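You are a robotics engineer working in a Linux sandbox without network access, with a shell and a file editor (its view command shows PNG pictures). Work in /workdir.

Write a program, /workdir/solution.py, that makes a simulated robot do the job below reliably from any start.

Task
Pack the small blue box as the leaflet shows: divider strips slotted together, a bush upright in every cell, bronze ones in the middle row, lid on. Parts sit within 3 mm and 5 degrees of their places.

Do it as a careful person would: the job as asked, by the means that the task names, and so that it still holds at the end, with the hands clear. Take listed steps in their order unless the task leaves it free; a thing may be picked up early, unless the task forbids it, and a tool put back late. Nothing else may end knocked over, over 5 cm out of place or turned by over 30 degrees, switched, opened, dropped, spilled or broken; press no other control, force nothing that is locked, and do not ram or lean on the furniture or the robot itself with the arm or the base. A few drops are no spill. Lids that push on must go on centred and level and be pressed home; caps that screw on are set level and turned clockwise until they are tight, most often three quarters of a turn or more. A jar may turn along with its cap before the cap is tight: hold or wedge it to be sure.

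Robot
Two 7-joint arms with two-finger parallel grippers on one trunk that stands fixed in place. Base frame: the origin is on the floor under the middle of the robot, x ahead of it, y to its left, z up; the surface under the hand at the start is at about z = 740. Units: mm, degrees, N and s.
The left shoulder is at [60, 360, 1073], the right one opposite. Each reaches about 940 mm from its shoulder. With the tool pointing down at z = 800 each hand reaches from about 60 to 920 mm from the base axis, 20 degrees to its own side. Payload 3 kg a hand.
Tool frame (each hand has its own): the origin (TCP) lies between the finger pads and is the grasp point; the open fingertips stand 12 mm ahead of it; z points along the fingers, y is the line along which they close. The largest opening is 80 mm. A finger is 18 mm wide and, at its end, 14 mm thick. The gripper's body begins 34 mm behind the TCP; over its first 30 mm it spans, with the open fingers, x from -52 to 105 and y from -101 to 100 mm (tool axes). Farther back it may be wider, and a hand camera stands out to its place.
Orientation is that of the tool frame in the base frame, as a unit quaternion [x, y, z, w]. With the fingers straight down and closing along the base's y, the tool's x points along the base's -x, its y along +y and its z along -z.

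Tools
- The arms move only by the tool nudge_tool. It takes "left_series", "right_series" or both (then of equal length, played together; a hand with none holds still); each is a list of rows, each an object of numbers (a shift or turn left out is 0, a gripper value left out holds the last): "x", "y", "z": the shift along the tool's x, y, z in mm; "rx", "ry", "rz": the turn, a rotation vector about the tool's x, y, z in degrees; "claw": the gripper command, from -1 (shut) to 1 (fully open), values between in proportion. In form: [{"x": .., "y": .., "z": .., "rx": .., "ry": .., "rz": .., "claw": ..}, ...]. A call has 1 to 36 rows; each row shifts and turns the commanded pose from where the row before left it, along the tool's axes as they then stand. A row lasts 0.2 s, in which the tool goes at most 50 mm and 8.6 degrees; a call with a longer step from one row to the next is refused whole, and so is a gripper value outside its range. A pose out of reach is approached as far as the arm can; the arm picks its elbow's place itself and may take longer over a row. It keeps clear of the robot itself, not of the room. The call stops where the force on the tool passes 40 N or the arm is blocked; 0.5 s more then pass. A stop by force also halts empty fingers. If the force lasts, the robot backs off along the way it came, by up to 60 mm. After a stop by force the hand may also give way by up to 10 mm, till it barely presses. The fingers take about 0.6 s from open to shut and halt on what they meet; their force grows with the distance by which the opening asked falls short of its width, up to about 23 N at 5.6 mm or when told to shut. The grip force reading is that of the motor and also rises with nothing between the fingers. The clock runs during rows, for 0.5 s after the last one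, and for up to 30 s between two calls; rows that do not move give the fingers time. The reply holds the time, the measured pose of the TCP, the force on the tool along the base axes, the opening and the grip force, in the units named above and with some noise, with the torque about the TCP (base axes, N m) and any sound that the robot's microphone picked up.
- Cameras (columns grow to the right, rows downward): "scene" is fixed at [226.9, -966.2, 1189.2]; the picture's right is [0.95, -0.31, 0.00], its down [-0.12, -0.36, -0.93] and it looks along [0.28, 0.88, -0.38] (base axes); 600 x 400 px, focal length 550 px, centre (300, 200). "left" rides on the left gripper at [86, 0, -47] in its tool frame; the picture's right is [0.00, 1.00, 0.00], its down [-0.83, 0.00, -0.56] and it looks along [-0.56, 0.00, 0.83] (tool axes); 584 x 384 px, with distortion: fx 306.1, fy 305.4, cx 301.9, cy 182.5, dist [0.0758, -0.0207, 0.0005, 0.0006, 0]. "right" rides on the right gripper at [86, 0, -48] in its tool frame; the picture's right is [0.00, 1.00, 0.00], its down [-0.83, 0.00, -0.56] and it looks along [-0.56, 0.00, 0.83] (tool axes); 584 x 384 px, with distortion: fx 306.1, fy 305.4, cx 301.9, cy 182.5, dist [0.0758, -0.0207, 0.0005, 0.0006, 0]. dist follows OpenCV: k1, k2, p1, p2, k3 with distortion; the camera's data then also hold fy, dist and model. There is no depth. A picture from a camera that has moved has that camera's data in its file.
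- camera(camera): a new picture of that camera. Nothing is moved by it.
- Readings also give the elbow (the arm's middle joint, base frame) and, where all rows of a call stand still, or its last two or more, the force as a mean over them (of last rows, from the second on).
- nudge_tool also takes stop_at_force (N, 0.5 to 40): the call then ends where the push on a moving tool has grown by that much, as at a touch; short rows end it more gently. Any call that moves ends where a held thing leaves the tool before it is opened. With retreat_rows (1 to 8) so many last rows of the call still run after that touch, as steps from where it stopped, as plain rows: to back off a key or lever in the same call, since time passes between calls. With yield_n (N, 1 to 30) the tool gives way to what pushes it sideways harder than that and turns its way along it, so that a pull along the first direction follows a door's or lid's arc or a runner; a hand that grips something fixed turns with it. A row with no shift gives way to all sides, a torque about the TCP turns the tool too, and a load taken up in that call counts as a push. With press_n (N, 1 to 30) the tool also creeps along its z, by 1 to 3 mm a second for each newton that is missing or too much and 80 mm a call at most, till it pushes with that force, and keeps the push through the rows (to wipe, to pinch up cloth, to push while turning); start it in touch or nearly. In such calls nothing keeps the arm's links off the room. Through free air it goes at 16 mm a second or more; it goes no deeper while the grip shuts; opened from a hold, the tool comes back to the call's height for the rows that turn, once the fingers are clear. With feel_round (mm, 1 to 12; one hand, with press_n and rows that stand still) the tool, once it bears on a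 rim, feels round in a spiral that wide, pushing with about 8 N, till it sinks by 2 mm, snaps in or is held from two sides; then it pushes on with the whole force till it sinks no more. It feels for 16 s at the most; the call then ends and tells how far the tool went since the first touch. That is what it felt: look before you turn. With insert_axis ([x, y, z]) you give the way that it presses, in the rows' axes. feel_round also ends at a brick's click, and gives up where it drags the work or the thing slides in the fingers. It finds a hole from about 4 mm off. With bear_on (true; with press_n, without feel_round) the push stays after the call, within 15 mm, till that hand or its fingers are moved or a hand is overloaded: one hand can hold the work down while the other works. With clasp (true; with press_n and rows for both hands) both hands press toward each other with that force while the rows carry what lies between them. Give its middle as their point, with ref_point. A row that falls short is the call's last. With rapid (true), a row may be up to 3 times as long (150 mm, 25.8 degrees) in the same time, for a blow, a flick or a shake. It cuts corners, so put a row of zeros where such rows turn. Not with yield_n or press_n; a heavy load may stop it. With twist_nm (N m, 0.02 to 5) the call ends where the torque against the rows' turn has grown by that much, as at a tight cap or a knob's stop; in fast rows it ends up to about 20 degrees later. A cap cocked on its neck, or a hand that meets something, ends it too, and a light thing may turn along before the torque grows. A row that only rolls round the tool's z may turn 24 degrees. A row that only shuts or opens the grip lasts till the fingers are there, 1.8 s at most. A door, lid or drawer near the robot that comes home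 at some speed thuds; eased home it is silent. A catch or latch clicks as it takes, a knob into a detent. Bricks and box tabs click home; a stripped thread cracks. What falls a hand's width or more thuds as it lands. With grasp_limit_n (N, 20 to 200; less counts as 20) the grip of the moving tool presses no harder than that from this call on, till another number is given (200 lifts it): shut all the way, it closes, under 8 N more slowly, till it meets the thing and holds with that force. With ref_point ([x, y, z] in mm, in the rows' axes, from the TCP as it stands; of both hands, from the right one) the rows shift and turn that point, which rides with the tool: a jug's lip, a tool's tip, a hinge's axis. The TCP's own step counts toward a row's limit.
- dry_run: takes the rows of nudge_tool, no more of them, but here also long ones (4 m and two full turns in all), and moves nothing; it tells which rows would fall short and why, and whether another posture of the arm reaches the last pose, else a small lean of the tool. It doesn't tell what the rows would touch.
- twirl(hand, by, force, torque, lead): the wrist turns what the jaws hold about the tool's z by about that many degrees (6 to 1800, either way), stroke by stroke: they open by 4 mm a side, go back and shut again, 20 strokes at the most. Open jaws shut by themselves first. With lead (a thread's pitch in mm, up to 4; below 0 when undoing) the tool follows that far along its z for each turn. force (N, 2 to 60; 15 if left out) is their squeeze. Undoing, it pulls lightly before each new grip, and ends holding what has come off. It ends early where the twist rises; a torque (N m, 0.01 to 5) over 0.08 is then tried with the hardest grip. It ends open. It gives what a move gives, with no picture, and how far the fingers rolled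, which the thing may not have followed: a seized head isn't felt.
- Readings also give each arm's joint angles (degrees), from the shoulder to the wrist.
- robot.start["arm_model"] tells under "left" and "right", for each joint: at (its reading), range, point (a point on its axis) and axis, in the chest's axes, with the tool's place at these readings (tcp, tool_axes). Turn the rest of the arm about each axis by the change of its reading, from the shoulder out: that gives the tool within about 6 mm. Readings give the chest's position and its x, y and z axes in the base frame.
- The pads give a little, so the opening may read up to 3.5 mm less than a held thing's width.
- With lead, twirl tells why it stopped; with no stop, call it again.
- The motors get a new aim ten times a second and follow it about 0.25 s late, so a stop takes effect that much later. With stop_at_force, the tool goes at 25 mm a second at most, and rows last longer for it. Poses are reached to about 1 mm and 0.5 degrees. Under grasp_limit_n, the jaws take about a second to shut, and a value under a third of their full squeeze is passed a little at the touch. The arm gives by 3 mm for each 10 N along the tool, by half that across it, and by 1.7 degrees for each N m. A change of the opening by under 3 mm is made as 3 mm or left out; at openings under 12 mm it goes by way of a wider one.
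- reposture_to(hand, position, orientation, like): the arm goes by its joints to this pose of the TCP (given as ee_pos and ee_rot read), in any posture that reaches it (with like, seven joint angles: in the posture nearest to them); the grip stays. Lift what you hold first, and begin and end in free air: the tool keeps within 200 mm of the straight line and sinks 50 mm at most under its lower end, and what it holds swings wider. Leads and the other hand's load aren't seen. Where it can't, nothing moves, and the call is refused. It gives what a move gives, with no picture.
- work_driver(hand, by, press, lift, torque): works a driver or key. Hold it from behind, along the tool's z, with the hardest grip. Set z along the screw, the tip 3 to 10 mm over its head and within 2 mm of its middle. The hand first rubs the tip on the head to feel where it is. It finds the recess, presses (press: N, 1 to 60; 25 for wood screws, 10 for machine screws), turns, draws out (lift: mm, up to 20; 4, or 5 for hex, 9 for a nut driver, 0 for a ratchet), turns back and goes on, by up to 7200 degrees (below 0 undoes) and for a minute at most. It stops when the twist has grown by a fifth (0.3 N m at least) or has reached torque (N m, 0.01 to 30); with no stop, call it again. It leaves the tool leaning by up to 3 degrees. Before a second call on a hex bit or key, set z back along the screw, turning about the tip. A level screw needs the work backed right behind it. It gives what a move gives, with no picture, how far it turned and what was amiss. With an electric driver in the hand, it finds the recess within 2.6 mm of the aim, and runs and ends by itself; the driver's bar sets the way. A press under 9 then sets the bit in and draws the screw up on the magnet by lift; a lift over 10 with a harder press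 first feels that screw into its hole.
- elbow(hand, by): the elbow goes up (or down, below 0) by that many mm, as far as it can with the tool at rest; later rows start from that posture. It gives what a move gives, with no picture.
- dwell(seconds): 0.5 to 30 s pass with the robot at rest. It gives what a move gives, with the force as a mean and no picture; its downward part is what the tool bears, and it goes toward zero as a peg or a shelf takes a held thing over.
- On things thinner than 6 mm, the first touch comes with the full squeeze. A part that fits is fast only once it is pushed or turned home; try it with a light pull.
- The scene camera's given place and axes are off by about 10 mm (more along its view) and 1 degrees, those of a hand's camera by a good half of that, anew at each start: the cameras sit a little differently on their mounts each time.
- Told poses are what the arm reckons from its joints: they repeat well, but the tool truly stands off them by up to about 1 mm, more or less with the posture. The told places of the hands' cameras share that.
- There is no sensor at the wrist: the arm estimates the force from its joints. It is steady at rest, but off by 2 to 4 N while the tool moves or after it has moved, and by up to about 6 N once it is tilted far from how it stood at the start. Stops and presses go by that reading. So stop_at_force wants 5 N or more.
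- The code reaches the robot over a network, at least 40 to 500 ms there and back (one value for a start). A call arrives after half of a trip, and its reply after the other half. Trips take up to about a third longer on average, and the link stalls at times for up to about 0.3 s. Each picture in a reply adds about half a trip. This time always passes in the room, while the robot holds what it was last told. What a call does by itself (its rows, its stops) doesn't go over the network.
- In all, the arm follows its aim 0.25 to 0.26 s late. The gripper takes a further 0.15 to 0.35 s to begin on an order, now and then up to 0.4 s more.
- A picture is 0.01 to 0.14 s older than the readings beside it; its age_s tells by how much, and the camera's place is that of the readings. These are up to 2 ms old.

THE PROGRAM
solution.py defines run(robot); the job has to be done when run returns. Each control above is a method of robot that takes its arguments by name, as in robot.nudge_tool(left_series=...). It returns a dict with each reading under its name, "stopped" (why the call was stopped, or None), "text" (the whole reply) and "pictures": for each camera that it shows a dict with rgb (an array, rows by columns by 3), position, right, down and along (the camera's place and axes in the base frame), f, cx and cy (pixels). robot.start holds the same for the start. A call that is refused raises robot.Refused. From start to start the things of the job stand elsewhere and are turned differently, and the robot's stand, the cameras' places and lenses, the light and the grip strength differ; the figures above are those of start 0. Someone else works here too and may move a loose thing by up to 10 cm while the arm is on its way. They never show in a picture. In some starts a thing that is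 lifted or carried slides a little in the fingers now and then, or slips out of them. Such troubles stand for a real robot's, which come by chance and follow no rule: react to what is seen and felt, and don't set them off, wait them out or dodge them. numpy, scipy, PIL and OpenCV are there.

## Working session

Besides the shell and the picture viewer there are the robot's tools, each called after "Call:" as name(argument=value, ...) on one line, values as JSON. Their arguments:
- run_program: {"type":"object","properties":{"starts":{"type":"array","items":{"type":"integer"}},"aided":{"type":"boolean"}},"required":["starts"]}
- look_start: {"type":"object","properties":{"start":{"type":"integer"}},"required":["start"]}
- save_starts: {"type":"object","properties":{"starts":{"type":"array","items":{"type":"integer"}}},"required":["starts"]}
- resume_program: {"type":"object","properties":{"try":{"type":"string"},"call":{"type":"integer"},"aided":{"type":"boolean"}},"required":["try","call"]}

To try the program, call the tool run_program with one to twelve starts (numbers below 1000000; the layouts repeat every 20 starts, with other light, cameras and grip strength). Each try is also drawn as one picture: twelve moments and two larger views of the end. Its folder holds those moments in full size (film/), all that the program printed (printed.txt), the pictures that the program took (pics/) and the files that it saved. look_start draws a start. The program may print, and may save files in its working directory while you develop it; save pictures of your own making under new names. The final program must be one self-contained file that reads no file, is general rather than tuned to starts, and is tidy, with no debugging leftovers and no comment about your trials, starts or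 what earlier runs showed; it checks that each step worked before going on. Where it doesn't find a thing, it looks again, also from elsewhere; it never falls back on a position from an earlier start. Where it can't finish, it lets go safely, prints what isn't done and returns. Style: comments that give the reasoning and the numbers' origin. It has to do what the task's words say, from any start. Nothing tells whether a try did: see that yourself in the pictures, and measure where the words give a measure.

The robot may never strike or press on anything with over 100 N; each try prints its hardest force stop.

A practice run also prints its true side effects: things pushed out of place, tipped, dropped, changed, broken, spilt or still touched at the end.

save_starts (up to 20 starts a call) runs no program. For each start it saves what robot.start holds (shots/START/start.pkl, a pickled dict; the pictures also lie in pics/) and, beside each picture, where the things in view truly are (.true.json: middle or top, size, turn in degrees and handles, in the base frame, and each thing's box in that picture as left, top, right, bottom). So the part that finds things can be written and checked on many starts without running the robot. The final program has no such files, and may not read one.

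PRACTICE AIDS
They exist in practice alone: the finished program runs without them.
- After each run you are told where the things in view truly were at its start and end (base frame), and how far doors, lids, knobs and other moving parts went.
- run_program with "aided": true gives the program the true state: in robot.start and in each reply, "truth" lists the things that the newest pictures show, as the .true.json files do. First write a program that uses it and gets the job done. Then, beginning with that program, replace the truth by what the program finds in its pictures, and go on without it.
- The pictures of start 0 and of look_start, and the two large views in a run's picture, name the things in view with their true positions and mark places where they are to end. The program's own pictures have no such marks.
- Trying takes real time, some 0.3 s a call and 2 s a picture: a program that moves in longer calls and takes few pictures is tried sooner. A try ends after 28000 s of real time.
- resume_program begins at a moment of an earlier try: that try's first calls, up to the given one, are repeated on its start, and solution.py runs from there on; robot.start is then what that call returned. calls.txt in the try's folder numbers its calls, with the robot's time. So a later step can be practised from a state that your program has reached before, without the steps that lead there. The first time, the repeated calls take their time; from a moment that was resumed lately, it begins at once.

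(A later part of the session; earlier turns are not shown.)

```bash
cd /workdir; cat dev/p2.py; cat dev/tail.py; cat dev/mk.sh; cat dev/x_knock.py
```

```text
# ---------------------------------------------------------------------------- the box

# Seen at under 15 degrees, a glossy blue face may mirror the bench and pass for it.
MIRRORING = np.tan(np.radians(15))


def box_edges(eye):
    return block_outline(BOX, eye, grazing=(0.0, MIRRORING))


def spot_box(views, bench):
    """Rough middle and yaw of the box: the one large blue patch on the bench, or None."""
    blue, _ = BENCH.share(views, TABLE + 30, is_blue)
    cell = cv2.getStructuringElement(cv2.MORPH_ELLIPSE, (21, 21))    # bridges packed bushes
    patches = cv2.morphologyEx((blue > 0.4).astype(np.uint8), cv2.MORPH_CLOSE, cell)
    for _, middle, length, width, yaw in BENCH.blobs(patches):
        if 165 < length < 235 and 120 < width < 190 and bench.margin(middle) > 30:
            return Pose.flat(*middle, TABLE, yaw)
    return None


def best_fit(make, guess, radius):
    """The fit that starts at the guess if it is good, else the best of those round it."""
    fits = [make(guess.p)]
    if fits[0].share < 0.68 or apart(fits[0].x, guess.p) > radius / 2:
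        fits += [make(guess.p + radius * heading(d)) for d in range(0, 360, 60)]
    return max(fits, key=lambda fit: fit.count * (1 - 0.01 * apart(fit.x, guess.p)))


def fit_box(views, guess, load=None):
    """The box's pose from its outline, or None where the pictures don't fix it.

    Its height is left a little free, since the arm's error changes with its posture.
    """
    def make(start):
        return Fit(views, lambda x, _: Pose.flat(*x), box_edges, blue_border,
                   [*start[:2], views[0].arm.table, guess.yaw], [20, 20, 1, 20], (20, 10, 5, 2.5),
                   load)

    fit = best_fit(make, guess, 6)
    if fit.share < 0.6 or fit.count < 40 or fit.doubt.max() > 0.9:
        return None
    return Pose.flat(*fit.x)


def calibrate(arm, views, guess):
    """Find how the camera truly sits on its hand, and the bench's height for this arm.

    The box stands still while the hand turns and tips, so only the right correction makes all
    its outlines agree. Returns the box's pose, or None where they don't agree.
    """
    def place(x, _):
        arm.camera_error = Pose(x[4:7], rotvec(x[7:10]))
        return Pose.flat(*x[:4])

    def make(start):
        # The mount is off by some 6 mm and 0.6 degrees (the task). Hundreds of edge points
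        # share each picture's pose error, so the spreads are narrowed to keep their say.
        return Fit(views, place, box_edges, blue_border, [*start[:2], TABLE, guess.yaw] + [0] * 6,
                   [20, 20, 0.2, 20, 3, 3, 3, 0.5, 0.5, 0.5], (40, 30, 30, 20, 12, 6, 3, 2.5),
                   least=12)

    before = arm.camera_error
    fit = best_fit(make, guess, 10)
    if fit.share < 0.6:
        arm.camera_error = before
        return None
    arm.table = fit.x[2]
    return place(fit.x, None)


# ---------------------------------------------------------------------------- bushes

# The rim is chamfered by a millimetre, so its edges lie that much under its top.
RIM_EDGES = Edges.join([Edges.circle(BUSH_IN, -1, -1), Edges.circle(BUSH_OUT, -1, 1)])


def ring_score(view, grid, z):
    """How much a bush's rim at height z stands out, for a middle at each cell of the grid.

    All the way round, a rim is lighter than the bore and unlike what lies outside it.
    """
    image, seen = view.rectified(grid.points(z))
    image, seen = np.log(image + 10), seen.astype(np.float32)
    total, count = np.zeros(grid.shape, np.float32), np.zeros(grid.shape, np.float32)
    rays = [heading(a) / grid.step for a in range(0, 360, 15)]
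    for ray in rays:
        def moved(source, radius):
            shift = np.array([[1, 0, -radius * ray[1]], [0, 1, -radius * ray[0]]])
            return cv2.warpAffine(source, shift, grid.shape[::-1])
        bore, rim, beyond = (moved(image, r) for r in (BUSH_IN - 2, BUSH_IN + 2, BUSH_OUT + 2.5))
        lighter = np.clip((rim - bore).max(-1) / 0.3, -1, 1)
        unlike = np.clip(np.ptp(rim - beyond, axis=-1) / 0.2 + (rim - beyond).max(-1) / 0.4, 0, 1)
        valid = moved(seen, BUSH_OUT + 2.5) > 0.99
        total += valid * lighter * (0.4 + 0.6 * unlike)
        count += valid
    return total / np.maximum(count, 0.85 * len(rays))


class Bush:
    """An upright bush: its middle, how surely it was seen (up to 2) and its warmth."""

    def __init__(self, middle, quality, tint):
        self.middle, self.quality, self.tint = middle, quality, tint

    @property
    def kind(self):
        # Steel mirrors the bench and measures up to 0.36; bronze measures 0.46 or more.
        return "bronze" if self.tint > 0.41 else "steel"


def spot_bushes(view, low, high, z):
    """The upright bushes that one picture shows between two corners, their rims at height z."""
    grid = Grid(low, high, 1.5)
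    score = ring_score(view, grid, z)
    smooth = gaussian_filter(score, 1.0)
    peaks = (score > 0.7) & (smooth >= maximum_filter(smooth, 15))
    bushes = []
    for guess, ring in zip(grid.xy[peaks], score[peaks]):
        size = 200 / np.linalg.norm(view.camera.p - at(guess, z))    # pixels grow when near
        fit = Fit([view], lambda x, _: Pose.flat(x[0], x[1], z, 0), lambda eye: RIM_EDGES,
                  any_border, guess, [10, 10], (max(4, 4 * size), max(2.5, 2 * size), 2),
                  snug=max(1.0, size))
        # A rim in full view scores over 0.9 and other things under 0.8; between them, a rim
        # that is partly hidden still fits well where it shows.
        if ring > 0.85 or (ring > 0.7 and fit.share > 0.62):
            # A rim may glint white, so its warmest parts count, and those of the bore too.
            top = np.vstack([Edges.circle(r, z, 1).points for r in (8, 10, 12, 14, 16, 17)])
            top += at(fit.x, 0)
            tints = warmth(view.sample(view.rgb, view.project(top[view.sees(top)])))
            bushes.append(Bush(fit.x, ring + fit.share, np.percentile(tints, 90)))
    return bushes


def bush_body():
    return np.vstack([Edges.circle(BUSH_OUT, z, 1, 24).points for z in (0, -BUSH_HEIGHT)])


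def merge_bushes(sightings):
    """One bush for each group of sightings, the surest first."""
    bushes = []
    for seen in sorted(sightings, key=lambda bush: -bush.quality):
        if all(apart(bush.middle, seen.middle) > 2 * BUSH_IN for bush in bushes):
            tints = [twin.tint for twin in sightings if apart(twin.middle, seen.middle) < 6]
            bushes.append(Bush(seen.middle, seen.quality, np.median(tints)))
    return bushes


def read_cells(views, box, known):
    """For each cell, the bush that stands in it (its middle in the box's frame), or None.

    Unless one is known to have gone in, two pictures have to agree: from one side, a bush
    that lies on top can pass for it.
    """
    rims = box.p[2] + FLOOR + BUSH_HEIGHT
    seen = [bush for view in views for bush in spot_bushes(view, box.p - 125, box.p + 125, rims)]
    cells = []
    for (_, place), before in zip(BUSH_PLACES, known):
        near = [bush for bush in seen if apart(bush.middle, box(place.p)) < 5]
        if len(near) < (1 if before else 2):
            cells.append(None)
            continue
        middle = np.median([box.local(at(bush.middle, rims))[:2] for bush in near], axis=0)
        # With blue below them instead of the bench, both kinds measure 0.1 colder.
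        cells.append(Bush(middle, 2.0, np.median([bush.tint for bush in near]) + 0.1))
    return cells


# ---------------------------------------------------------------------------- bench and leaflet

def balance(arm, views):
    """Take out this camera's cast and brightness: most of the bench's middle is bare."""
    middle = Grid((540, -500), (700, 400), 6.0).points(TABLE)
    arm.balance = np.ones(3)
    colours = np.vstack([image[seen] for image, seen in (v.rectified(middle) for v in views)])
    arm.balance = BENCH_COLOUR / np.median(colours[warmth(colours) > 0.1], axis=0)


def brightness(rgb):
    return rgb.sum(-1) / BENCH_COLOUR.sum()


def is_bench(rgb):
    return (np.abs(warmth(rgb) - warmth(BENCH_COLOUR)) < 0.075) & (brightness(rgb) > 0.5)


def is_paper(rgb):
    return (np.abs(warmth(rgb) - 0.03) < 0.12) & (brightness(rgb) > 0.6)


class Bench:
    """The bench's near and side edges, and the leaflet that leans at its back."""

    LEAFLET_RUN = 0.53      # it leans back by 28 degrees: so much for each mm of height

    def __init__(self, views):
        bare, count = BENCH.share(views, TABLE, is_bench)
        xs, ys = BENCH.xy[:, 0, 0], BENCH.xy[0, :, 1]
        rows = bare[:, (ys > -550) & (ys < 400)].mean(1) > 0.4
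        self.near = xs[np.convolve(rows, np.ones(10), "same").argmax()]
        columns = bare[(xs > self.near + 20) & (xs < self.near + 350)].mean(0) > 0.6
        self.right, self.left = ys[columns].min(), ys[columns].max()
        paper, _ = BENCH.share(views, TABLE, is_paper)
        paper = (paper > 0.6) & (ys > self.right + 30) & (ys < self.left - 30)
        # The leaflet is 420 wide; its blank lower margin is the first wide band of white.
        wide = (paper.sum(1) * BENCH.step > 200) & (xs > self.near + 300)
        if not wide.any():
            raise Setback("the leaflet wasn't found")
        band = np.abs(xs - xs[wide.argmax()]) < 36
        foot = paper[band].any(0).astype(float)
        middle = ys[np.convolve(foot, np.ones(int(420 / BENCH.step)), "same").argmax()]
        self.leaflet = middle - 225, middle + 225
        # It may stand a few degrees askew, so each half of its foot is measured.
        front = xs[band][paper[band].argmax(0)]
        right, left = (np.median(front[np.abs(ys - middle - y) < 80]) for y in (-100, 100))
        self.back, self.skew = (right + left) / 2 - 4, np.clip((left - right) / 200, -0.2, 0.2)

    def leaflet_gap(self, points):
        """How far the nearest of the points stays from the leaflet."""
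        x, y, z = np.asarray(points).reshape(-1, 3).T
        foot = self.back + self.skew * (y - np.mean(self.leaflet))
        before = foot + (z - TABLE) * self.LEAFLET_RUN - x
        return np.max([before, self.leaflet[0] - y, y - self.leaflet[1]], axis=0).min()

    def margin(self, points):
        """How far points lie inside the free part of the bench."""
        x, y = points[..., 0], points[..., 1]
        return np.min([x - self.near, self.back - x, y - self.right, self.left - y], axis=0)


# ---------------------------------------------------------------------------- strips

def top_edges(kind):
    """The long edges of a strip's top face. Its frame lies in the middle of that face."""
    half, thick = STRIP_LENGTH[kind] / 2, STRIP_THICK / 2
    slots = (-PITCH, 0, PITCH) if kind == "long" else ()
    cuts = [-half, *(slot + side * SLOT_MOUTH for slot in slots for side in (-1, 1)), half]
    return Edges.join([Edges.line([a + 1.5, side * thick, 0], [b - 1.5, side * thick, 0],
                                  [0, side, 0], 1.0)
                       for a, b in zip(cuts[::2], cuts[1::2]) for side in (-1, 1)])


def spot_rack(views, bench):
    """The rack's middle and yaw (x along its grooves).

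    It is the largest dark brown patch. Its yaw is that at which the light top edges of the
    strips fall on lines RACK_PITCH apart.
    """
    def is_dark(rgb):
        # The light is uneven, so the bench within 90 mm sets the measure.
        light = brightness(rgb) * is_bench(rgb)
        around = cv2.morphologyEx(light, cv2.MORPH_CLOSE, np.ones((91, 91)))
        return (brightness(rgb) < 0.68 * around) & (warmth(rgb) > 0.03)

    dark, _ = BENCH.share(views, TABLE + RACK[2], is_dark)
    dark *= bench.margin(BENCH.xy) > 5
    middle = BENCH.xy.reshape(-1, 2)[gaussian_filter(dark, 35 / BENCH.step).argmax()]
    grid = Grid(middle - 140, middle + 140, 1.0)
    ridges, count = np.zeros((2, *grid.shape))
    for view in views:
        image, seen = view.rectified(grid.points(view.arm.table + RACK_TOP))
        ridges += seen * cv2.morphologyEx(np.log(brightness(image) + 0.05), cv2.MORPH_TOPHAT,
                                          cv2.getStructuringElement(cv2.MORPH_ELLIPSE, (9, 9)))
        count += seen
    ridges = gaussian_filter(ridges / np.maximum(count, 1), 1.0)

    def sweep(yaw, along, across):
        cells = 140 + across[:, None, None] * heading(yaw + 90) + along[:, None] * heading(yaw)
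        return map_coordinates(ridges, [cells[..., 0], cells[..., 1]], order=1)

    comb = np.arange(4 * RACK_PITCH + 1) % RACK_PITCH == 0
    yaws = np.arange(-180, 0, 1.0)
    scores = np.array([np.correlate(sweep(yaw, np.arange(-45, 46, 3), np.arange(-90, 91)).mean(1),
                                    comb, "valid") for yaw in yaws])
    best, shift = np.unravel_index(scores.argmax(), scores.shape)
    return Pose.flat(*middle, TABLE, yaws[best]).nudged([0, shift - 30, 0, 0, 0, 0])


def centre_rack(view, rack):
    """Correct the rack's place along its grooves by its two ends, seen from near; or None.

    It is darker than the bench and, unlike a shadow, redder. At the end nearer to the camera
    the end face shows too, so the far end is the one to go by.
    """
    if (rack.p - view.camera.p) @ rack.R[:, 0] < 0:
        rack = rack.spun(180)
    along = np.arange(-RACK[0] / 2 - 35, RACK[0] / 2 + 35.1)
    points = rack([[[x, y, RACK[2]] for x in along] for y in range(-50, 51, 2)])
    red, green, _ = np.log(view.sample(view.rgb + 1, view.project(points), 1.0)).T
    rise = np.correlate(np.median(3 * (red - green) - green, 1), [-1, -1, -1, 0, 1, 1, 1], "same")
    span = int(RACK[0]) + 2
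    near, far = np.minimum(maximum_filter(rise, 7)[:-span], 1.2), -rise[span:]
    best = (near * far * (far > 0))[4:-4].argmax() + 4
    if min(near[best], far[best]) < 0.4:
        return None
    return rack.nudged([along[best + span] - RACK[0] / 2, 0, 0, 0, 0, 0])


def grooves(rack):
    """The poses that strips have in the rack."""
    return [rack.nudged([0, groove * RACK_PITCH, RACK_TOP, 0, 0, 0]) for groove in range(-2, 3)]


def strips_in_rack(views, rack):
    """Kind and pose of each strip that stands in the rack: long ones are grey, short ones tan."""
    strips = []
    for pose in grooves(rack):
        tops, lifts = [], []
        for view in views:
            lines = pose([[[x, y, 0] for x in range(-38, 39, 4)] for y in (-2, -1, 0, 1, 2, -9, 9)])
            if view.sees(lines).all():
                colours = np.median(view.sample(view.rgb, view.project(lines)), axis=1)
                top = colours[brightness(colours[:5]).argmax()]
                tops.append(warmth(top))
                lifts.append(brightness(top) / brightness(colours[5:]).mean())
        if tops and np.median(lifts) > 1.3:
            strips.append(("long" if np.median(tops) < 0.2 else "short", pose))
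    return strips


def fit_strip(view, kind, guess, reaches=(20, 8, 3)):
    """A standing strip's pose from its light top face (not its place along itself), or None."""
    def place(x, _):
        return guess.nudged([0, x[0], 0, 0, 0, x[1]])

    fit = Fit([view], place, lambda eye: top_edges(kind), darker_outside, [0, 0], [5, 5],
              reaches, least=10)
    return place(fit.x, view) if fit.share > 0.45 and fit.count > 40 else None


def top_share(views, kind, pose):
    """How much of a standing strip's light top face shows at a pose; under 0.1 if none is there."""
    fit = Fit(views, lambda x, _: pose.nudged([0, x[0], x[1], 0, 0, x[2]]),
              lambda eye: top_edges(kind), darker_outside, [0] * 3, [2, 2, 2], (5, 3), least=10)
    return fit.share * (np.abs(fit.x).max() < 3)


def strip_top(kind, beyond=0.0):
    half = STRIP_LENGTH[kind] / 2 + beyond
    return Edges.line([-half, 0, 0], [half, 0, 0], UP, 5.0).points


def strip_body(kind):
    half = STRIP_LENGTH[kind] / 2
    return np.array([[x, y, z] for x in (-half, half) for y in (-1.5, 1.5)
                     for z in (0, -STRIP_HEIGHT)])


def held_strip(view, kind, guess):
    """Where a strip sits in the fingers (tool frame), seen against the blue box; or None.

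    The camera lies almost in the strip's plane. It sees the near end's lower corner, which
    tells the place along the strip, and the strip's width, which tells its distance.
    """
    end = np.sign(guess.R[0, 0])
    size = np.array([STRIP_LENGTH[kind], STRIP_THICK, STRIP_HEIGHT])
    shifts = np.arange(-12, 12.1, 0.25)
    corner = (view.tool * guess)([[[end * (size[0] / 2 + s - 1), y, 1 - STRIP_HEIGHT]
                                   for s in shifts] for y in np.arange(-2.5, 2.6, 0.5)])
    bare = ~(warmth(view.sample(view.rgb, view.project(corner))) > -0.2).any(0)
    if bare[0] or not bare.any():
        return None
    guess = guess.nudged([end * shifts[bare.argmax()], 0, 0, 0, 0, 0])

    def edges(eye):
        outline = block_outline(size, eye, -STRIP_HEIGHT, trim=0.5, step=0.7)
        near = guess(outline.points)[:, 0] > 33      # farther on, the fingers are behind it
        return Edges(outline.points[near], outline.along[near], -outline.outward[near])

    def place(x, _):
        return view.tool * guess.nudged([x[0], x[1], x[2], 0, x[3], x[4]])

    fit = Fit([view], place, edges, blue_border, [0] * 5, [2, 1, 1, 1, 0.5], (8, 4, 2.5), least=12)
    # Against the blue, the light end looks half a millimetre longer than it is.
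    held = view.tool.inverse() * place(fit.x - [end * 0.5, 0, 0, 0, 0], view)
    return held if fit.share > 0.45 else None


# ---------------------------------------------------------------------------- the lid

def handle_edges(eye):
    """The lid is clear, so it is told by its blue handle. Its frame lies level with its foot."""
    return block_outline(HANDLE, eye, HANDLE_TOP - HANDLE[2], step=1.0, grazing=(MIRRORING,))


def handle_body():
    return np.array([[x, y, HANDLE_TOP - z] for x in (-28, 28) for y in (-7, 7) for z in (0, 18)])


def on_bench(lid):
    return lid.p[2] < TABLE + 5


def fit_lid(views, guess):
    """The lid's pose, or None. Off the bench its height and lean are fitted too."""
    if on_bench(guess):
        guess = Pose.flat(*guess.p[:2], views[0].arm.table, guess.yaw)
    loose = 0.01 if on_bench(guess) else 8
    fit = Fit(views, lambda x, _: guess.nudged(x), handle_edges, blue_border, [0] * 6,
              [10, 10, loose, loose, loose, 10], (10, 5, 2.5), least=12, snug=1.5)
    if fit.share < 0.6 or fit.count < 40 or fit.doubt.max() > 2:
        return None
    return guess.nudged(fit.x)


def spot_lid(views, bench):
    """The lid on the bench, on the box or half-way between, or None."""
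    for z in TABLE + LID_PLACE.p[2] * np.array([0, 1.1, 0.6]):
        blue, _ = BENCH.share(views, z + HANDLE_TOP - 5, is_blue)
        for _, middle, length, width, yaw in BENCH.blobs(blue > 0.55):
            if 42 < length < 80 and width < 35 and bench.leaflet_gap(at(middle, TABLE)) > 20:
                lid = fit_lid(views, Pose.flat(*middle, z, yaw))
                if lid is not None:
                    return lid
    return None


# ==== DEV TAIL
import pickle as _pk, sys as _sys, traceback as _tb, time as _time
np.set_printoptions(precision=1, suppress=True, linewidth=200)
_LOG = open("log.txt", "w"); _V = []; _T = [0.0]; _LIMIT = [1300]; _T0 = _time.time()
def _log(*a): print("%6.1f" % _T[0], *a, file=_LOG); _LOG.flush()
def _who():
    f = _sys._getframe(2); o = []
    while f and len(o) < 3:
        if f.f_code.co_name not in ("w", "go", "move", "<listcomp>", "<genexpr>"): o.append(f.f_code.co_name)
        f = f.f_back
    return "<".join(o)
def _ps(p):
    if isinstance(p, Pose): return "P%s r%s" % (p.p, Rotation.from_matrix(p.R).as_euler("ZYX", degrees=True))
    return str(p)[:200]
class _Rob:
    def __init__(s, r): s.r = r; s.start = r.start; s.Refused = r.Refused; s.truth = None
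    def camera(s, **k):
        r = s.r.camera(**k); s.pic = r["pictures"][k["camera"]]; s.truth = r.get("truth"); return r
    def __getattr__(s, n):
        def f(**k):
            if _T[0] > _LIMIT[0] or _time.time() - _T0 > 1.7 * _LIMIT[0]: raise RuntimeError('dev time limit')
            r = getattr(s.r, n)(**k); _T[0] = r.get("time_s", _T[0])
            h = k.get("hand") or ("left" if "left_series" in k else "right")
            rows = k.get(h + "_series", [])
            if h + "_ee_pos" in r:
                _log(" ", h[0].upper(), _who(), len(rows), np.array(r[h + "_ee_pos"]), "w", r[h + "_gripper_width"], "F", np.array(r[h + "_ft_force"]), "q", np.round(r[h + "_joint angles"]).astype(int), "STOP" if r["stopped"] else "")
            for l in r["text"].split("\n"):
                if l.strip() and not l.startswith(("left_", "right_", "chest", "time_s", "truth")) and "joints allow" not in l and "stops so far" not in l: _log("     >>", l[:300])
            return r
        return f
_look = Arm.look
def _look2(s):
    v = _look(s)
    pic = dict(s.robot.pic); pic["rgb"] = cv2.imencode(".png", pic["rgb"])[1]
    _V.append(dict(who=_who(), h=s.name, pic=pic, opening=s.opening, err=(s.camera_error.p, s.camera_error.R), mount=(s.mount.p, s.mount.R), offset=s.offset, table=s.table, balance=s.balance, truth=s.robot.truth, t=_T[0]))
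    _log("LOOK", len(_V) - 1, s.name, _who()); return v
Arm.look = _look2
_fit = Fit.__init__; _F = []
def _fit2(s, *a, **k): _fit(s, *a, **k); _F.append(s)
Fit.__init__ = _fit2
def _wrapfn(n):
    f = globals()[n]
    def w(*a, **k):
        del _F[:]; r = f(*a, **k)
        _log("   ", n, _ps(r), *(["x", _F[-1].x, "share %.2f n %d" % (_F[-1].share, _F[-1].count)] if _F else [])); return r
    globals()[n] = w
for _n in ("fit_box", "calibrate", "fit_strip", "held_strip", "held_bush", "held_lid", "fit_lid", "centre_rack", "spot_box", "spot_rack"):
    if _n in globals(): _wrapfn(_n)
_stock = Job.take_stock
def _stock2(s, *a, **k):
    r = _stock(s, *a, **k)
    _log("STOCK", [(b.kind[0], *np.round(b.middle).astype(int).tolist(), round(b.tint, 2)) for b in s.bushes], [k for k, p in s.strips], _ps(s.lid), "cells", "".join(b.kind[0] if b else "-" for b in s.cells), s.divided); return r
Job.take_stock = _stock2
_near = Job.strays_near
def _near2(s, views, places):
    r = _near(s, views, places)
    _log("STRAYS", len(places), [(round(float(k.quality), 2), *np.round(k.centre).astype(int).tolist(), round(k.tilt)) for k in r[:4]]); return r
Job.strays_near = _near2
_insp = Job.inspect
def _insp2(s, *a):
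    r = _insp(s, *a)
    _log("CELLS", " ".join("%s%.1f" % (b.kind[0], apart(b.middle, p.p)) if b else "-" for b, (_, p) in zip(s.cells, BUSH_PLACES))); return r
Job.inspect = _insp2
_chk = Job.check_lid
def _chk2(s):
    _chk(s); _log("LID", s.closed, _ps((s.box * LID_PLACE).inverse() * s.lid))
Job.check_lid = _chk2
_fs = find_strip
def find_strip(views, kind, place, others, bench):
    r = _fs(views, kind, place, others, bench)
    _log("FIND", kind, [("%.2f" % q, _ps(p.nudged([0, 0, -16, 0, 0, 0]))) for q, p in [r] if p], "truth", sorted({(*t["centre"], t["yaw"], t["tilt"]) for d in _V[-4:] for t in ((d["truth"]["things"] if isinstance(d["truth"], dict) else d["truth"]) or []) if kind in t["name"] and (t["tilt"] > 1 or t["centre"][2] not in (760, 762))})); return r
def _exc(s, *a): Exception.__init__(s, *a); _log("!!!", type(s).__name__, *a)
Setback.__init__ = _exc
_run = run
def run(robot):
    t = _time.time()
    try: _run(_Rob(robot))
    except Exception: _log(_tb.format_exc()); print(_tb.format_exc()[-500:])
    _pk.dump(_V, open("views.pkl", "wb")); print("t", _T[0], "real", round(_time.time() - t), "looks", len(_V))
#!/bin/bash
cd /workdir; cat dev/p1.py dev/p2.py dev/stray.py dev/lost.py dev/p3.py > solution.py
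[ "$1" = final ] || cat dev/tail.py >> solution.py
python -m py_compile solution.py && rm -rf __pycache__; wc -l solution.py

_adv = Job.advance; _N = [0]
def _adv2(self):
    # practice only: make fallen bushes on purpose, to exercise the recovery
    n = sum(b is not None for b in self.cells)
    if self.surveyed and not self.strays and all(self.divided) and _N[0] < len(_PLAN) and n >= _PLAN[_N[0]][0] and self.bushes and len(self.bushes) + n == 12 and not self.misplaced():
        where = _PLAN[_N[0]][1]; arm = self.use(self.right)
        rng = np.random.default_rng(int(self.box.p[0] * 100) + _N[0])
        for bush in sorted(self.bushes, key=lambda b: rng.random()):
            pick = self.bush_pick(arm, bush, [bush_grip(-1), bush_grip(1)])
            if pick: break
        if not self.pick_bush(arm, bush, pick[0]): return
        _N[0] += 1
        aim = self.box([rng.uniform(-70, 70), rng.uniform(-50, 50), 0]) if where == "box" else np.array([rng.uniform(self.bench.near + 150, 680), rng.uniform(-380, self.box.p[1] - 150), 0])
        way = heading(bearing(aim - arm.aim.p)) if where == "box" else heading(rng.uniform(45, 135))
        start = tool_pose(at(aim - way * 110, 842 if where == "box" else 865), tool_yaw(arm.aim), 0 if where == "box" else 35)
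        if self.slack(arm, start) < 0: start = tool_pose(start.p, bearing(start.p - arm.shoulder), 0 if where == "box" else 35)
        arm.travel(start)
        d = start.R.T @ way * 20
        rows = [dict(x=float(d[0]), y=float(d[1]), z=float(d[2])) for _ in range(7)]; rows[3]["claw"] = 10 / 40 - 1
        arm.read(arm.robot.nudge_tool(right_series=rows)); arm.aim = arm.pose; arm.origin = None
        raise Setback("TEST DROP " + where)
    _adv(self)
_PLAN = [(0, "bench"), (2, "box"), (5, "box"), (7, "bench"), (10, "box")]
Job.advance = _adv2
```

```bash
cd /workdir; cat dev/stray.py dev/lost.py; cat dev/ed.py; cat dev/lg.sh; ls; ls runs 2>/dev/null | tail -5
```

```text
# ---------------------------------------------------------------------------- fallen bushes

class Stray:
    """A fallen bush: its centre, its axis (level or upward) and how surely it was seen."""

    def __init__(self, centre, axis, quality=0.0):
        self.centre, self.axis, self.quality = centre, axis if axis[2] >= 0 else -axis, quality

    @property
    def tilt(self):
        return np.degrees(np.arccos(min(self.axis[2], 1.0)))


def tube_edges():
    """What shows of a bush whose z leans toward the eye and whose x points to it."""
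    half = BUSH_HEIGHT / 2 - 0.5
    far = Edges.circle(BUSH_OUT, -half, 1, 24)
    front = far.points[:, 0] > 0
    return Edges.join(
        [Edges.circle(radius, half, 1, 20) for radius in (BUSH_OUT, BUSH_IN)]
        + [Edges(far.points[front], far.along[front], far.outward[front])]
        + [Edges.line([0, y, 3 - half], [0, y, half - 3], [0, y, 0], 4.0)
           for y in (-BUSH_OUT, BUSH_OUT)])


TUBE_EDGES = tube_edges()

# The attitudes that are tried: lying on the bench, and any way at all on top of the box.
LEVEL_AXES = np.array([heading(a) for a in range(0, 180, 12)])
ALL_AXES = np.vstack([LEVEL_AXES] + [
    [turn("z", a) @ turn("y", tilt) @ UP for a in np.arange(count) * 360 / count]
    for tilt, count in ((0, 1), (15, 6), (35, 14), (52, 19), (70, 23))])


def tube_frames(centre, axes, eye):
    """For each axis, the frame in which TUBE_EDGES are the edges seen from the eye."""
    axes = axes * np.where(axes @ (eye - centre) < 0, -1, 1)[:, None]
    across = np.cross(axes, eye - centre)
    across /= np.linalg.norm(across, axis=1)[:, None] + 1e-9
    return np.stack([np.cross(across, axes), across, axes], -1)


def edge_maps(view):
    """For each of 8 directions, how clearly an edge runs that way near each pixel (0 to 1).

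    What the picture doesn't show gets 0.25, as much as a guess would.
    """
    image = cv2.GaussianBlur(np.log(view.rgb + 15), (0, 0), 0.8)
    du, dv = (cv2.Sobel(image, -1, *order) / 8 for order in ((1, 0), (0, 1)))
    doubled = ((du + 1j * dv) ** 2).mean(-1)      # so that opposite slopes add up
    strength, clear = np.minimum(np.sqrt(np.abs(doubled)) / 0.04, 1), view.clear()
    maps = []
    for k in range(8):
        along = np.maximum(-np.cos(np.angle(doubled) - k * np.pi / 4), 0) ** 2
        spread = cv2.GaussianBlur(cv2.dilate(strength * along, np.ones((3, 3))), (0, 0), 1.2)
        maps.append(np.pad(np.where(clear, spread, 0.25), 1, constant_values=0.25))
    return np.array(maps, np.float32)


def tube_scores(maps, centres, axes):
    """For neighbouring centres (rows) and for axes (columns), how well a bush's edges show."""
    middle = centres.mean(0)
    total = np.zeros((len(centres), len(axes)))
    for view, layers in maps.items():
        frames = tube_frames(middle, axes, view.camera.p).transpose(0, 2, 1)
        points = view.project(middle + TUBE_EDGES.points @ frames)
        run = view.project(middle + (TUBE_EDGES.points + TUBE_EDGES.along) @ frames) - points
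        layer = np.round(np.arctan2(run[..., 1], run[..., 0]) * 8 / np.pi).astype(int) % 8
        # Nearby, the bush looks the same but for its size.
        size = view.camera.local(middle)[2] / view.camera.local(centres)[:, 2, None, None]
        shape, places = points - view.project(middle), view.project(centres) + 1.5
        u, v = ((places[:, i, None, None] + size * shape[..., i]).astype(np.int32)
                .clip(0, layers.shape[2 - i] - 1) for i in (0, 1))
        total += layers[layer, v, u].mean(-1)
    return total / max(len(maps), 2)      # one picture alone proves little


def roughness(views, centre, axis):
    """How much the colour changes along the upper side of a supposed bush, for each 2 mm.

    A real one is smooth that way (under 0.05), unlike the strips and rims in the box (over 0.09).
    """
    side = np.array([[BUSH_OUT * heading(d) + z * UP for z in range(-16, 17, 2)]
                     for d in range(-60, 61, 10)])
    means = []
    for view in views:
        frame, eye = tube_frames(centre, axis[None], view.camera.p)[0], view.camera.p - centre
        points = centre + side @ frame.T
        upper = points[:, 1:, 2] > centre[2] - 5
        if eye @ frame[:, 0] > 0.5 * np.linalg.norm(eye) and upper.mean() > 0.3:
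            colours = np.log(view.sample(view.rgb, view.project(points), 0.0) + 15)
            means.append(np.abs(np.diff(colours, axis=1)).max(-1).clip(0, 0.3)[upper].mean())
    return np.median(means) if means else 0.0


def fit_stray(maps, centre, axis):
    """Refine a guess. The quality adds the fit's share to the edges' score, so it is up to 2."""
    shifts = np.stack(np.meshgrid(*[np.arange(-2, 3)] * 3), -1).reshape(-1, 3)
    leans = rotvec([[x, y, 0] for x in range(-8, 9, 4) for y in range(-8, 9, 4)]) @ UP
    for step in (2.0, 1.5, 1.0):
        first = tube_frames(centre, axis[None], centre + [0.6, 0.8, 0.3])[0]
        scores = tube_scores(maps, centre + step * shifts, leans @ first.T)
        row, column = np.unravel_index(scores.argmax(), scores.shape)
        centre, axis = centre + step * shifts[row], first @ leans[column]
    first = tube_frames(centre, axis[None], centre + [0.6, 0.8, 0.3])[0]

    def moved(x):
        return centre + x[:3], (first @ rotvec([x[3], x[4], 0]) @ UP)[None]

    def place(x, view):
        return Pose(moved(x)[0], tube_frames(*moved(x), view.camera.p)[0])

    fit = Fit(list(maps), place, lambda eye: TUBE_EDGES, any_border, [0] * 5, [3, 3, 3, 8, 8],
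              (3, 2), snug=1.2)
    middle, axes = moved(fit.x)
    quality = fit.share + tube_scores(maps, middle[None], axes)[0, 0]
    return Stray(middle, axes[0], quality * (roughness(maps, middle, axes[0]) < 0.06))


def overlap(points, centres, axes):
    """For centres (rows) and axes (columns), how deep the points reach into such a bush."""
    offsets = (points - centres[:, None]).astype(np.float32)
    along = offsets @ axes.T.astype(np.float32)
    radial = np.sqrt(np.maximum((offsets ** 2).sum(-1, keepdims=True) - along ** 2, 0))
    return np.minimum(BUSH_OUT - radial, BUSH_HEIGHT / 2 - np.abs(along)).max(1)


def find_strays(views, places, heights, axes, supports=None):
    """Likely fallen bushes within 10 mm of the places, the surest first.

    Every attitude is scored on a 3 mm raster and the best are refined. Where supports are
    given, a bush has to rest on some of these points without cutting through any.
    """
    if not places:
        return []
    all_maps = {view: edge_maps(view) for view in views}
    clear = {view: view.clear() for view in views}
    steps, guesses = np.arange(-9.0, 10, 3), []
    for place in places:
        centres = np.array([[place[0] + x, place[1] + y, z]
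                            for x in steps for y in steps for z in heights])
        maps = {view: all_maps[view] for view in views
                if view.sees(centres.mean(0)[None], clear[view])[0]}
        scores = tube_scores(maps, centres, axes)
        if supports is not None:
            near = np.argsort(np.linalg.norm(supports[:, :2] - place[:2], axis=1))[:150]
            scores *= np.abs(overlap(supports[near], centres, axes)) < 3.5
        row, column = np.unravel_index(scores.argmax(), scores.shape)
        guesses.append((scores.max(), maps, centres[row], axes[column]))
    guesses.sort(key=lambda guess: -guess[0])
    strays = [fit_stray(*guess[1:]) for guess in guesses[:16] if guess[0] > 0.3]
    return sorted(strays, key=lambda stray: -stray.quality)


def box_supports(divided, filled):
    """Points on the top edges of the walls, and of the strips and bushes that are in."""
    x, y = (BOX[:2] - WALL) / 2
    corners = [[x, y, BOX[2]], [-x, y, BOX[2]], [-x, -y, BOX[2]], [x, -y, BOX[2]]]
    parts = [Edges.line(corners[i - 1], corners[i], UP, 5.0).points for i in range(4)]
    parts += [place(strip_top(kind)) for (kind, place), done in zip(STRIP_PLACES, divided) if done]
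    return np.vstack(parts + [place(Edges.circle(BUSH_OUT - 2, 0, 1, 18).points)
                              for (_, place), done in zip(BUSH_PLACES, filled) if done])


# ---------------------------------------------------------------------------- fallen strips

def face_edges(kind):
    """A strip's long edges, its ends and its slots' sides, in its middle plane."""
    half, height = STRIP_LENGTH[kind] / 2, STRIP_HEIGHT
    slots, foot = ((-1, 0, 1), 0) if kind == "long" else ((-0.5, 0.5), -height)
    lines = [[([3 - half, 0, z], [half - 3, 0, z], 7.0) for z in (0, -height)],
             [([x, 0, -4], [x, 0, 4 - height], 4.0) for x in (-half, half)],
             [([x * PITCH + s, 0, 0.8 * foot - 3], [x * PITCH + s, 0, 0.2 * foot - 13], 2.5)
              for x in slots for s in (-1.5, 1.5)]]
    return [Edges.join([Edges.line(a, b, UP, step) for a, b, step in part]) for part in lines]


def edge_scores(maps, points, along):
    """How clearly the pictures show an edge through each point that runs that way."""
    total = 0
    for view, layers in maps.items():
        pixels = view.project(points)
        run = view.project(points + along) - pixels
        layer = np.round(np.arctan2(run[..., 1], run[..., 0]) * 8 / np.pi).astype(int) % 8
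        u, v = ((pixels[..., i] + 1.5).astype(int).clip(0, layers.shape[2 - i] - 1) for i in (0, 1))
        total = total + layers[layer, v, u]
    return total / max(len(maps), 2)


def face_scores(maps, kind, origins, axes):
    """For many poses, how well a strip's edges show. Long edges alone are too common."""
    sides, ends, slots = (
        edge_scores(maps, origins[:, None] + part.points @ axes.transpose(0, 2, 1),
                    part.along @ axes.transpose(0, 2, 1)).mean(1) for part in face_edges(kind))
    return (sides ** 2 * ends * slots) ** 0.25


def straight_edges(maps, place):
    """The ends of the straight edges in space that lie low over the bench near a place.

    A line in one picture and a line in another fix an edge; the other pictures test it.
    """
    rays = {}
    for view in maps:
        red, green, blue = np.log(view.rgb + 15).transpose(2, 0, 1)
        lines = np.vstack([
            cv2.createLineSegmentDetector().detect(image.clip(0, 255).astype(np.uint8))[0]
            for image in (130 * (green - 3.6), 128 + 110 * (red - blue))]).reshape(-1, 2, 2)
        rays[view] = view.rays(lines[np.linalg.norm(lines[:, 0] - lines[:, 1], axis=1) > 22])
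    found = [np.zeros((0, 2, 3))]
    for a, b in permutations(maps, 2):
        normals = np.cross(rays[b][:, 0], rays[b][:, 1])
        depth = (normals @ (b.camera.p - a.camera.p)) / (rays[a] @ normals.T + 1e-9)
        ends = (a.camera.p + depth[..., None] * rays[a][:, :, None]).transpose(0, 2, 1, 3)
        run, middle = ends[:, :, 1] - ends[:, :, 0], ends.mean(2) - b.camera.p
        length = np.linalg.norm(run, axis=-1)
        shown = (np.cross(rays[b][:, 0], middle) * np.cross(middle, rays[b][:, 1])).sum(-1) > 0
        found.append(ends[shown & (length > 25) & (length < 180) & (np.abs(run[..., 2]) < 0.7 * length)
                          & (np.abs(ends[..., 2] - TABLE - 42) < 45).all(-1)
                          & (distances(ends.mean(2), place) < 190)])
    ends = np.vstack(found)
    run = ends[:, 1:] - ends[:, :1]
    scores = edge_scores(maps, ends[:, :1] + np.linspace(0, 1, 12)[:, None] * run,
                         run / np.linalg.norm(run, axis=-1, keepdims=True)).mean(1)
    ends = ends[np.argsort(-scores * np.linalg.norm(run[:, 0], axis=1) ** 0.3)][:(scores > 0.3).sum()]
    while len(ends):
        (a, b), way = ends[0], (ends[0, 1] - ends[0, 0]) / np.linalg.norm(ends[0, 1] - ends[0, 0])
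        yield a, b
        aside = np.linalg.norm(np.cross(ends - a, way), axis=-1).max(1)
        ends = ends[(aside > 2.5) | (np.linalg.norm(ends.mean(1) - (a + b) / 2, axis=1) > 60)]


def strip_on_edge(maps, kind, a, b):
    """The best score and pose of a strip that has the piece from a to b in a long edge."""
    length = np.linalg.norm(b - a)
    way, slack = (b - a) / length, max(STRIP_LENGTH[kind] - length, 0) / 2 + 5
    widths = rotvec(np.arange(0, 360, 5)[:, None] * way) @ np.cross(way, UP)
    widths /= np.linalg.norm(widths, axis=1)[:, None]
    other = np.linspace(a, b, 10) + STRIP_HEIGHT * widths[:, None]
    scores = edge_scores(maps, other, way).mean(1) * (other[..., 2].min(1) > TABLE - 3)
    scores *= scores >= maximum_filter(scores, 5, mode="wrap")
    origins, axes = [], []
    for width in widths[np.argsort(-scores)[:3]]:
        for top, up in ((0, -width), (STRIP_HEIGHT, width)):
            for slide in np.arange(-slack, slack, 2.5):
                origins.append((a + b) / 2 + slide * way + top * width)
            axes += [np.array([way, np.cross(up, way), up]).T] * (len(origins) - len(axes))
    scores = face_scores(maps, kind, np.array(origins), np.array(axes))
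    return scores.max(), Pose(origins[scores.argmax()], axes[scores.argmax()])


def plainness(views, kind, pose):
    """The share of a supposed strip's face that has a strip's colour and one shade."""
    half, shares = STRIP_LENGTH[kind] / 2 - 5, []
    rows = (-21, -27) if kind == "long" else (-5, -11)      # clear of the slots
    points = pose([[x, 0, z] for x in np.linspace(-half, half, 25) for z in rows])
    for view in views:
        eye, seen = pose.local(view.camera.p), view.sees(points)
        if abs(eye[1]) > 0.25 * np.linalg.norm(eye) and seen.mean() > 0.5:
            colours = view.sample(view.rgb, view.project(points[seen]))
            light, tint = np.log(brightness(colours) + 0.05), warmth(colours)
            shares.append(np.mean((np.abs(light - np.median(light)) < 0.2)
                                  & (np.abs(tint - (0.06 if kind == "long" else 0.32)) < 0.16)))
    return np.mean(sorted(shares)[-2:]) if shares else 0.5


def same_place(strip, other, along=40.0):
    """Whether two poses of standing strips are the same, but for what is hard to see from above:
    their height and a shift along them."""
    x, y, z = other.local(strip([[-40, 0, -STRIP_HEIGHT / 2], [40, 0, -STRIP_HEIGHT / 2]])).T
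    return (abs(x.mean()) < along and np.abs(y).max() < 6 and abs(strip.R[2, 2]) > 0.9
            and np.abs(z + STRIP_HEIGHT / 2).max() < 11)


def lying(centre, along):
    """The pose of a strip that lies on its face and runs that way."""
    across = np.cross(along, UP) / np.linalg.norm(along[:2])
    return Pose(centre + STRIP_HEIGHT / 2 * across,
                np.array([along, np.cross(across, along), across]).T)


def find_strip(views, kind, place, others, bench):
    """Quality (up to 2) and pose of the likeliest strip near a place, however it lies.

    A face on edge mirrors the bench and isn't plain, so a standing strip is told by its top.
    """
    def new(pose):
        return bench.margin(pose.p) > 0 and not any(same_place(pose, other) for other in others)

    maps = {view: edge_maps(view) for view in views}
    guesses = [strip_on_edge(maps, kind, a, b) for a, b in islice(straight_edges(maps, place), 250)]
    guesses = [(score * (0.5 + max(plainness(views, kind, pose), 0.6 * pose.R[2, 2])), pose)
               for score, pose in guesses if new(pose)]
    size, found = np.array([STRIP_LENGTH[kind], STRIP_THICK, STRIP_HEIGHT]), []
    for _, guess in sorted(guesses, key=lambda guess: -guess[0])[:12]:
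        fit = Fit(views, lambda x, _: guess.nudged(x),
                  lambda eye: block_outline(size, eye, -STRIP_HEIGHT, step=3.0), any_border,
                  [0] * 6, [3, 3, 3, 8, 3, 3], (5, 3, 2), least=3, snug=1.2)
        pose = guess.nudged(fit.x)
        if new(pose):
            score = face_scores(maps, kind, pose.p[None], pose.R[None])[0]
            top = top_share(views, kind, pose) if pose.R[2, 2] > 0.8 else 0
            found.append(((score + fit.share) * max(plainness(views, kind, pose) ** 0.5, top), pose))
    return max(found, key=lambda strip: strip[0], default=(0.0, None))
class F:
    def __init__(s,p): s.p='/workdir/dev/'+p; s.t=open(s.p).read()
    def sub(s,a,b):
        assert s.t.count(a)==1,(s.t.count(a),a); s.t=s.t.replace(a,b); return s
    def cut(s,start,end,new=''):
        i=s.t.index(start); j=s.t.index(end,i) if end else len(s.t); s.t=s.t[:i]+new+s.t[j:]; return s
    def __enter__(s): return s
    def __exit__(s,e,*a):
        if e is None: open(s.p,'w').write(s.t)
#!/bin/bash
# lg.sh run from to : all lines in a time window ; lg.sh run : events only
f=/workdir/runs/${1/_/_start}/log.txt
if [ -z "$2" ]; then grep -E '!!!|STRAYS|FIND|CELLS|LID|>>|Trace' $f | grep -v -E 'changed by as much|stops so far' | cut -c1-${W:-170}
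else grep -v 'stops so far' $f | awk -v a=$2 -v b=$3 '$1>=a && $1<=b' | sed -e 's/<advance<run//; s/  */ /g' | cut -c1-${W:-175}; fi
dev
pics
runs
shots
solution.py
start0
020_start61
020_start62
020_start63
020_start64
020_start65
```

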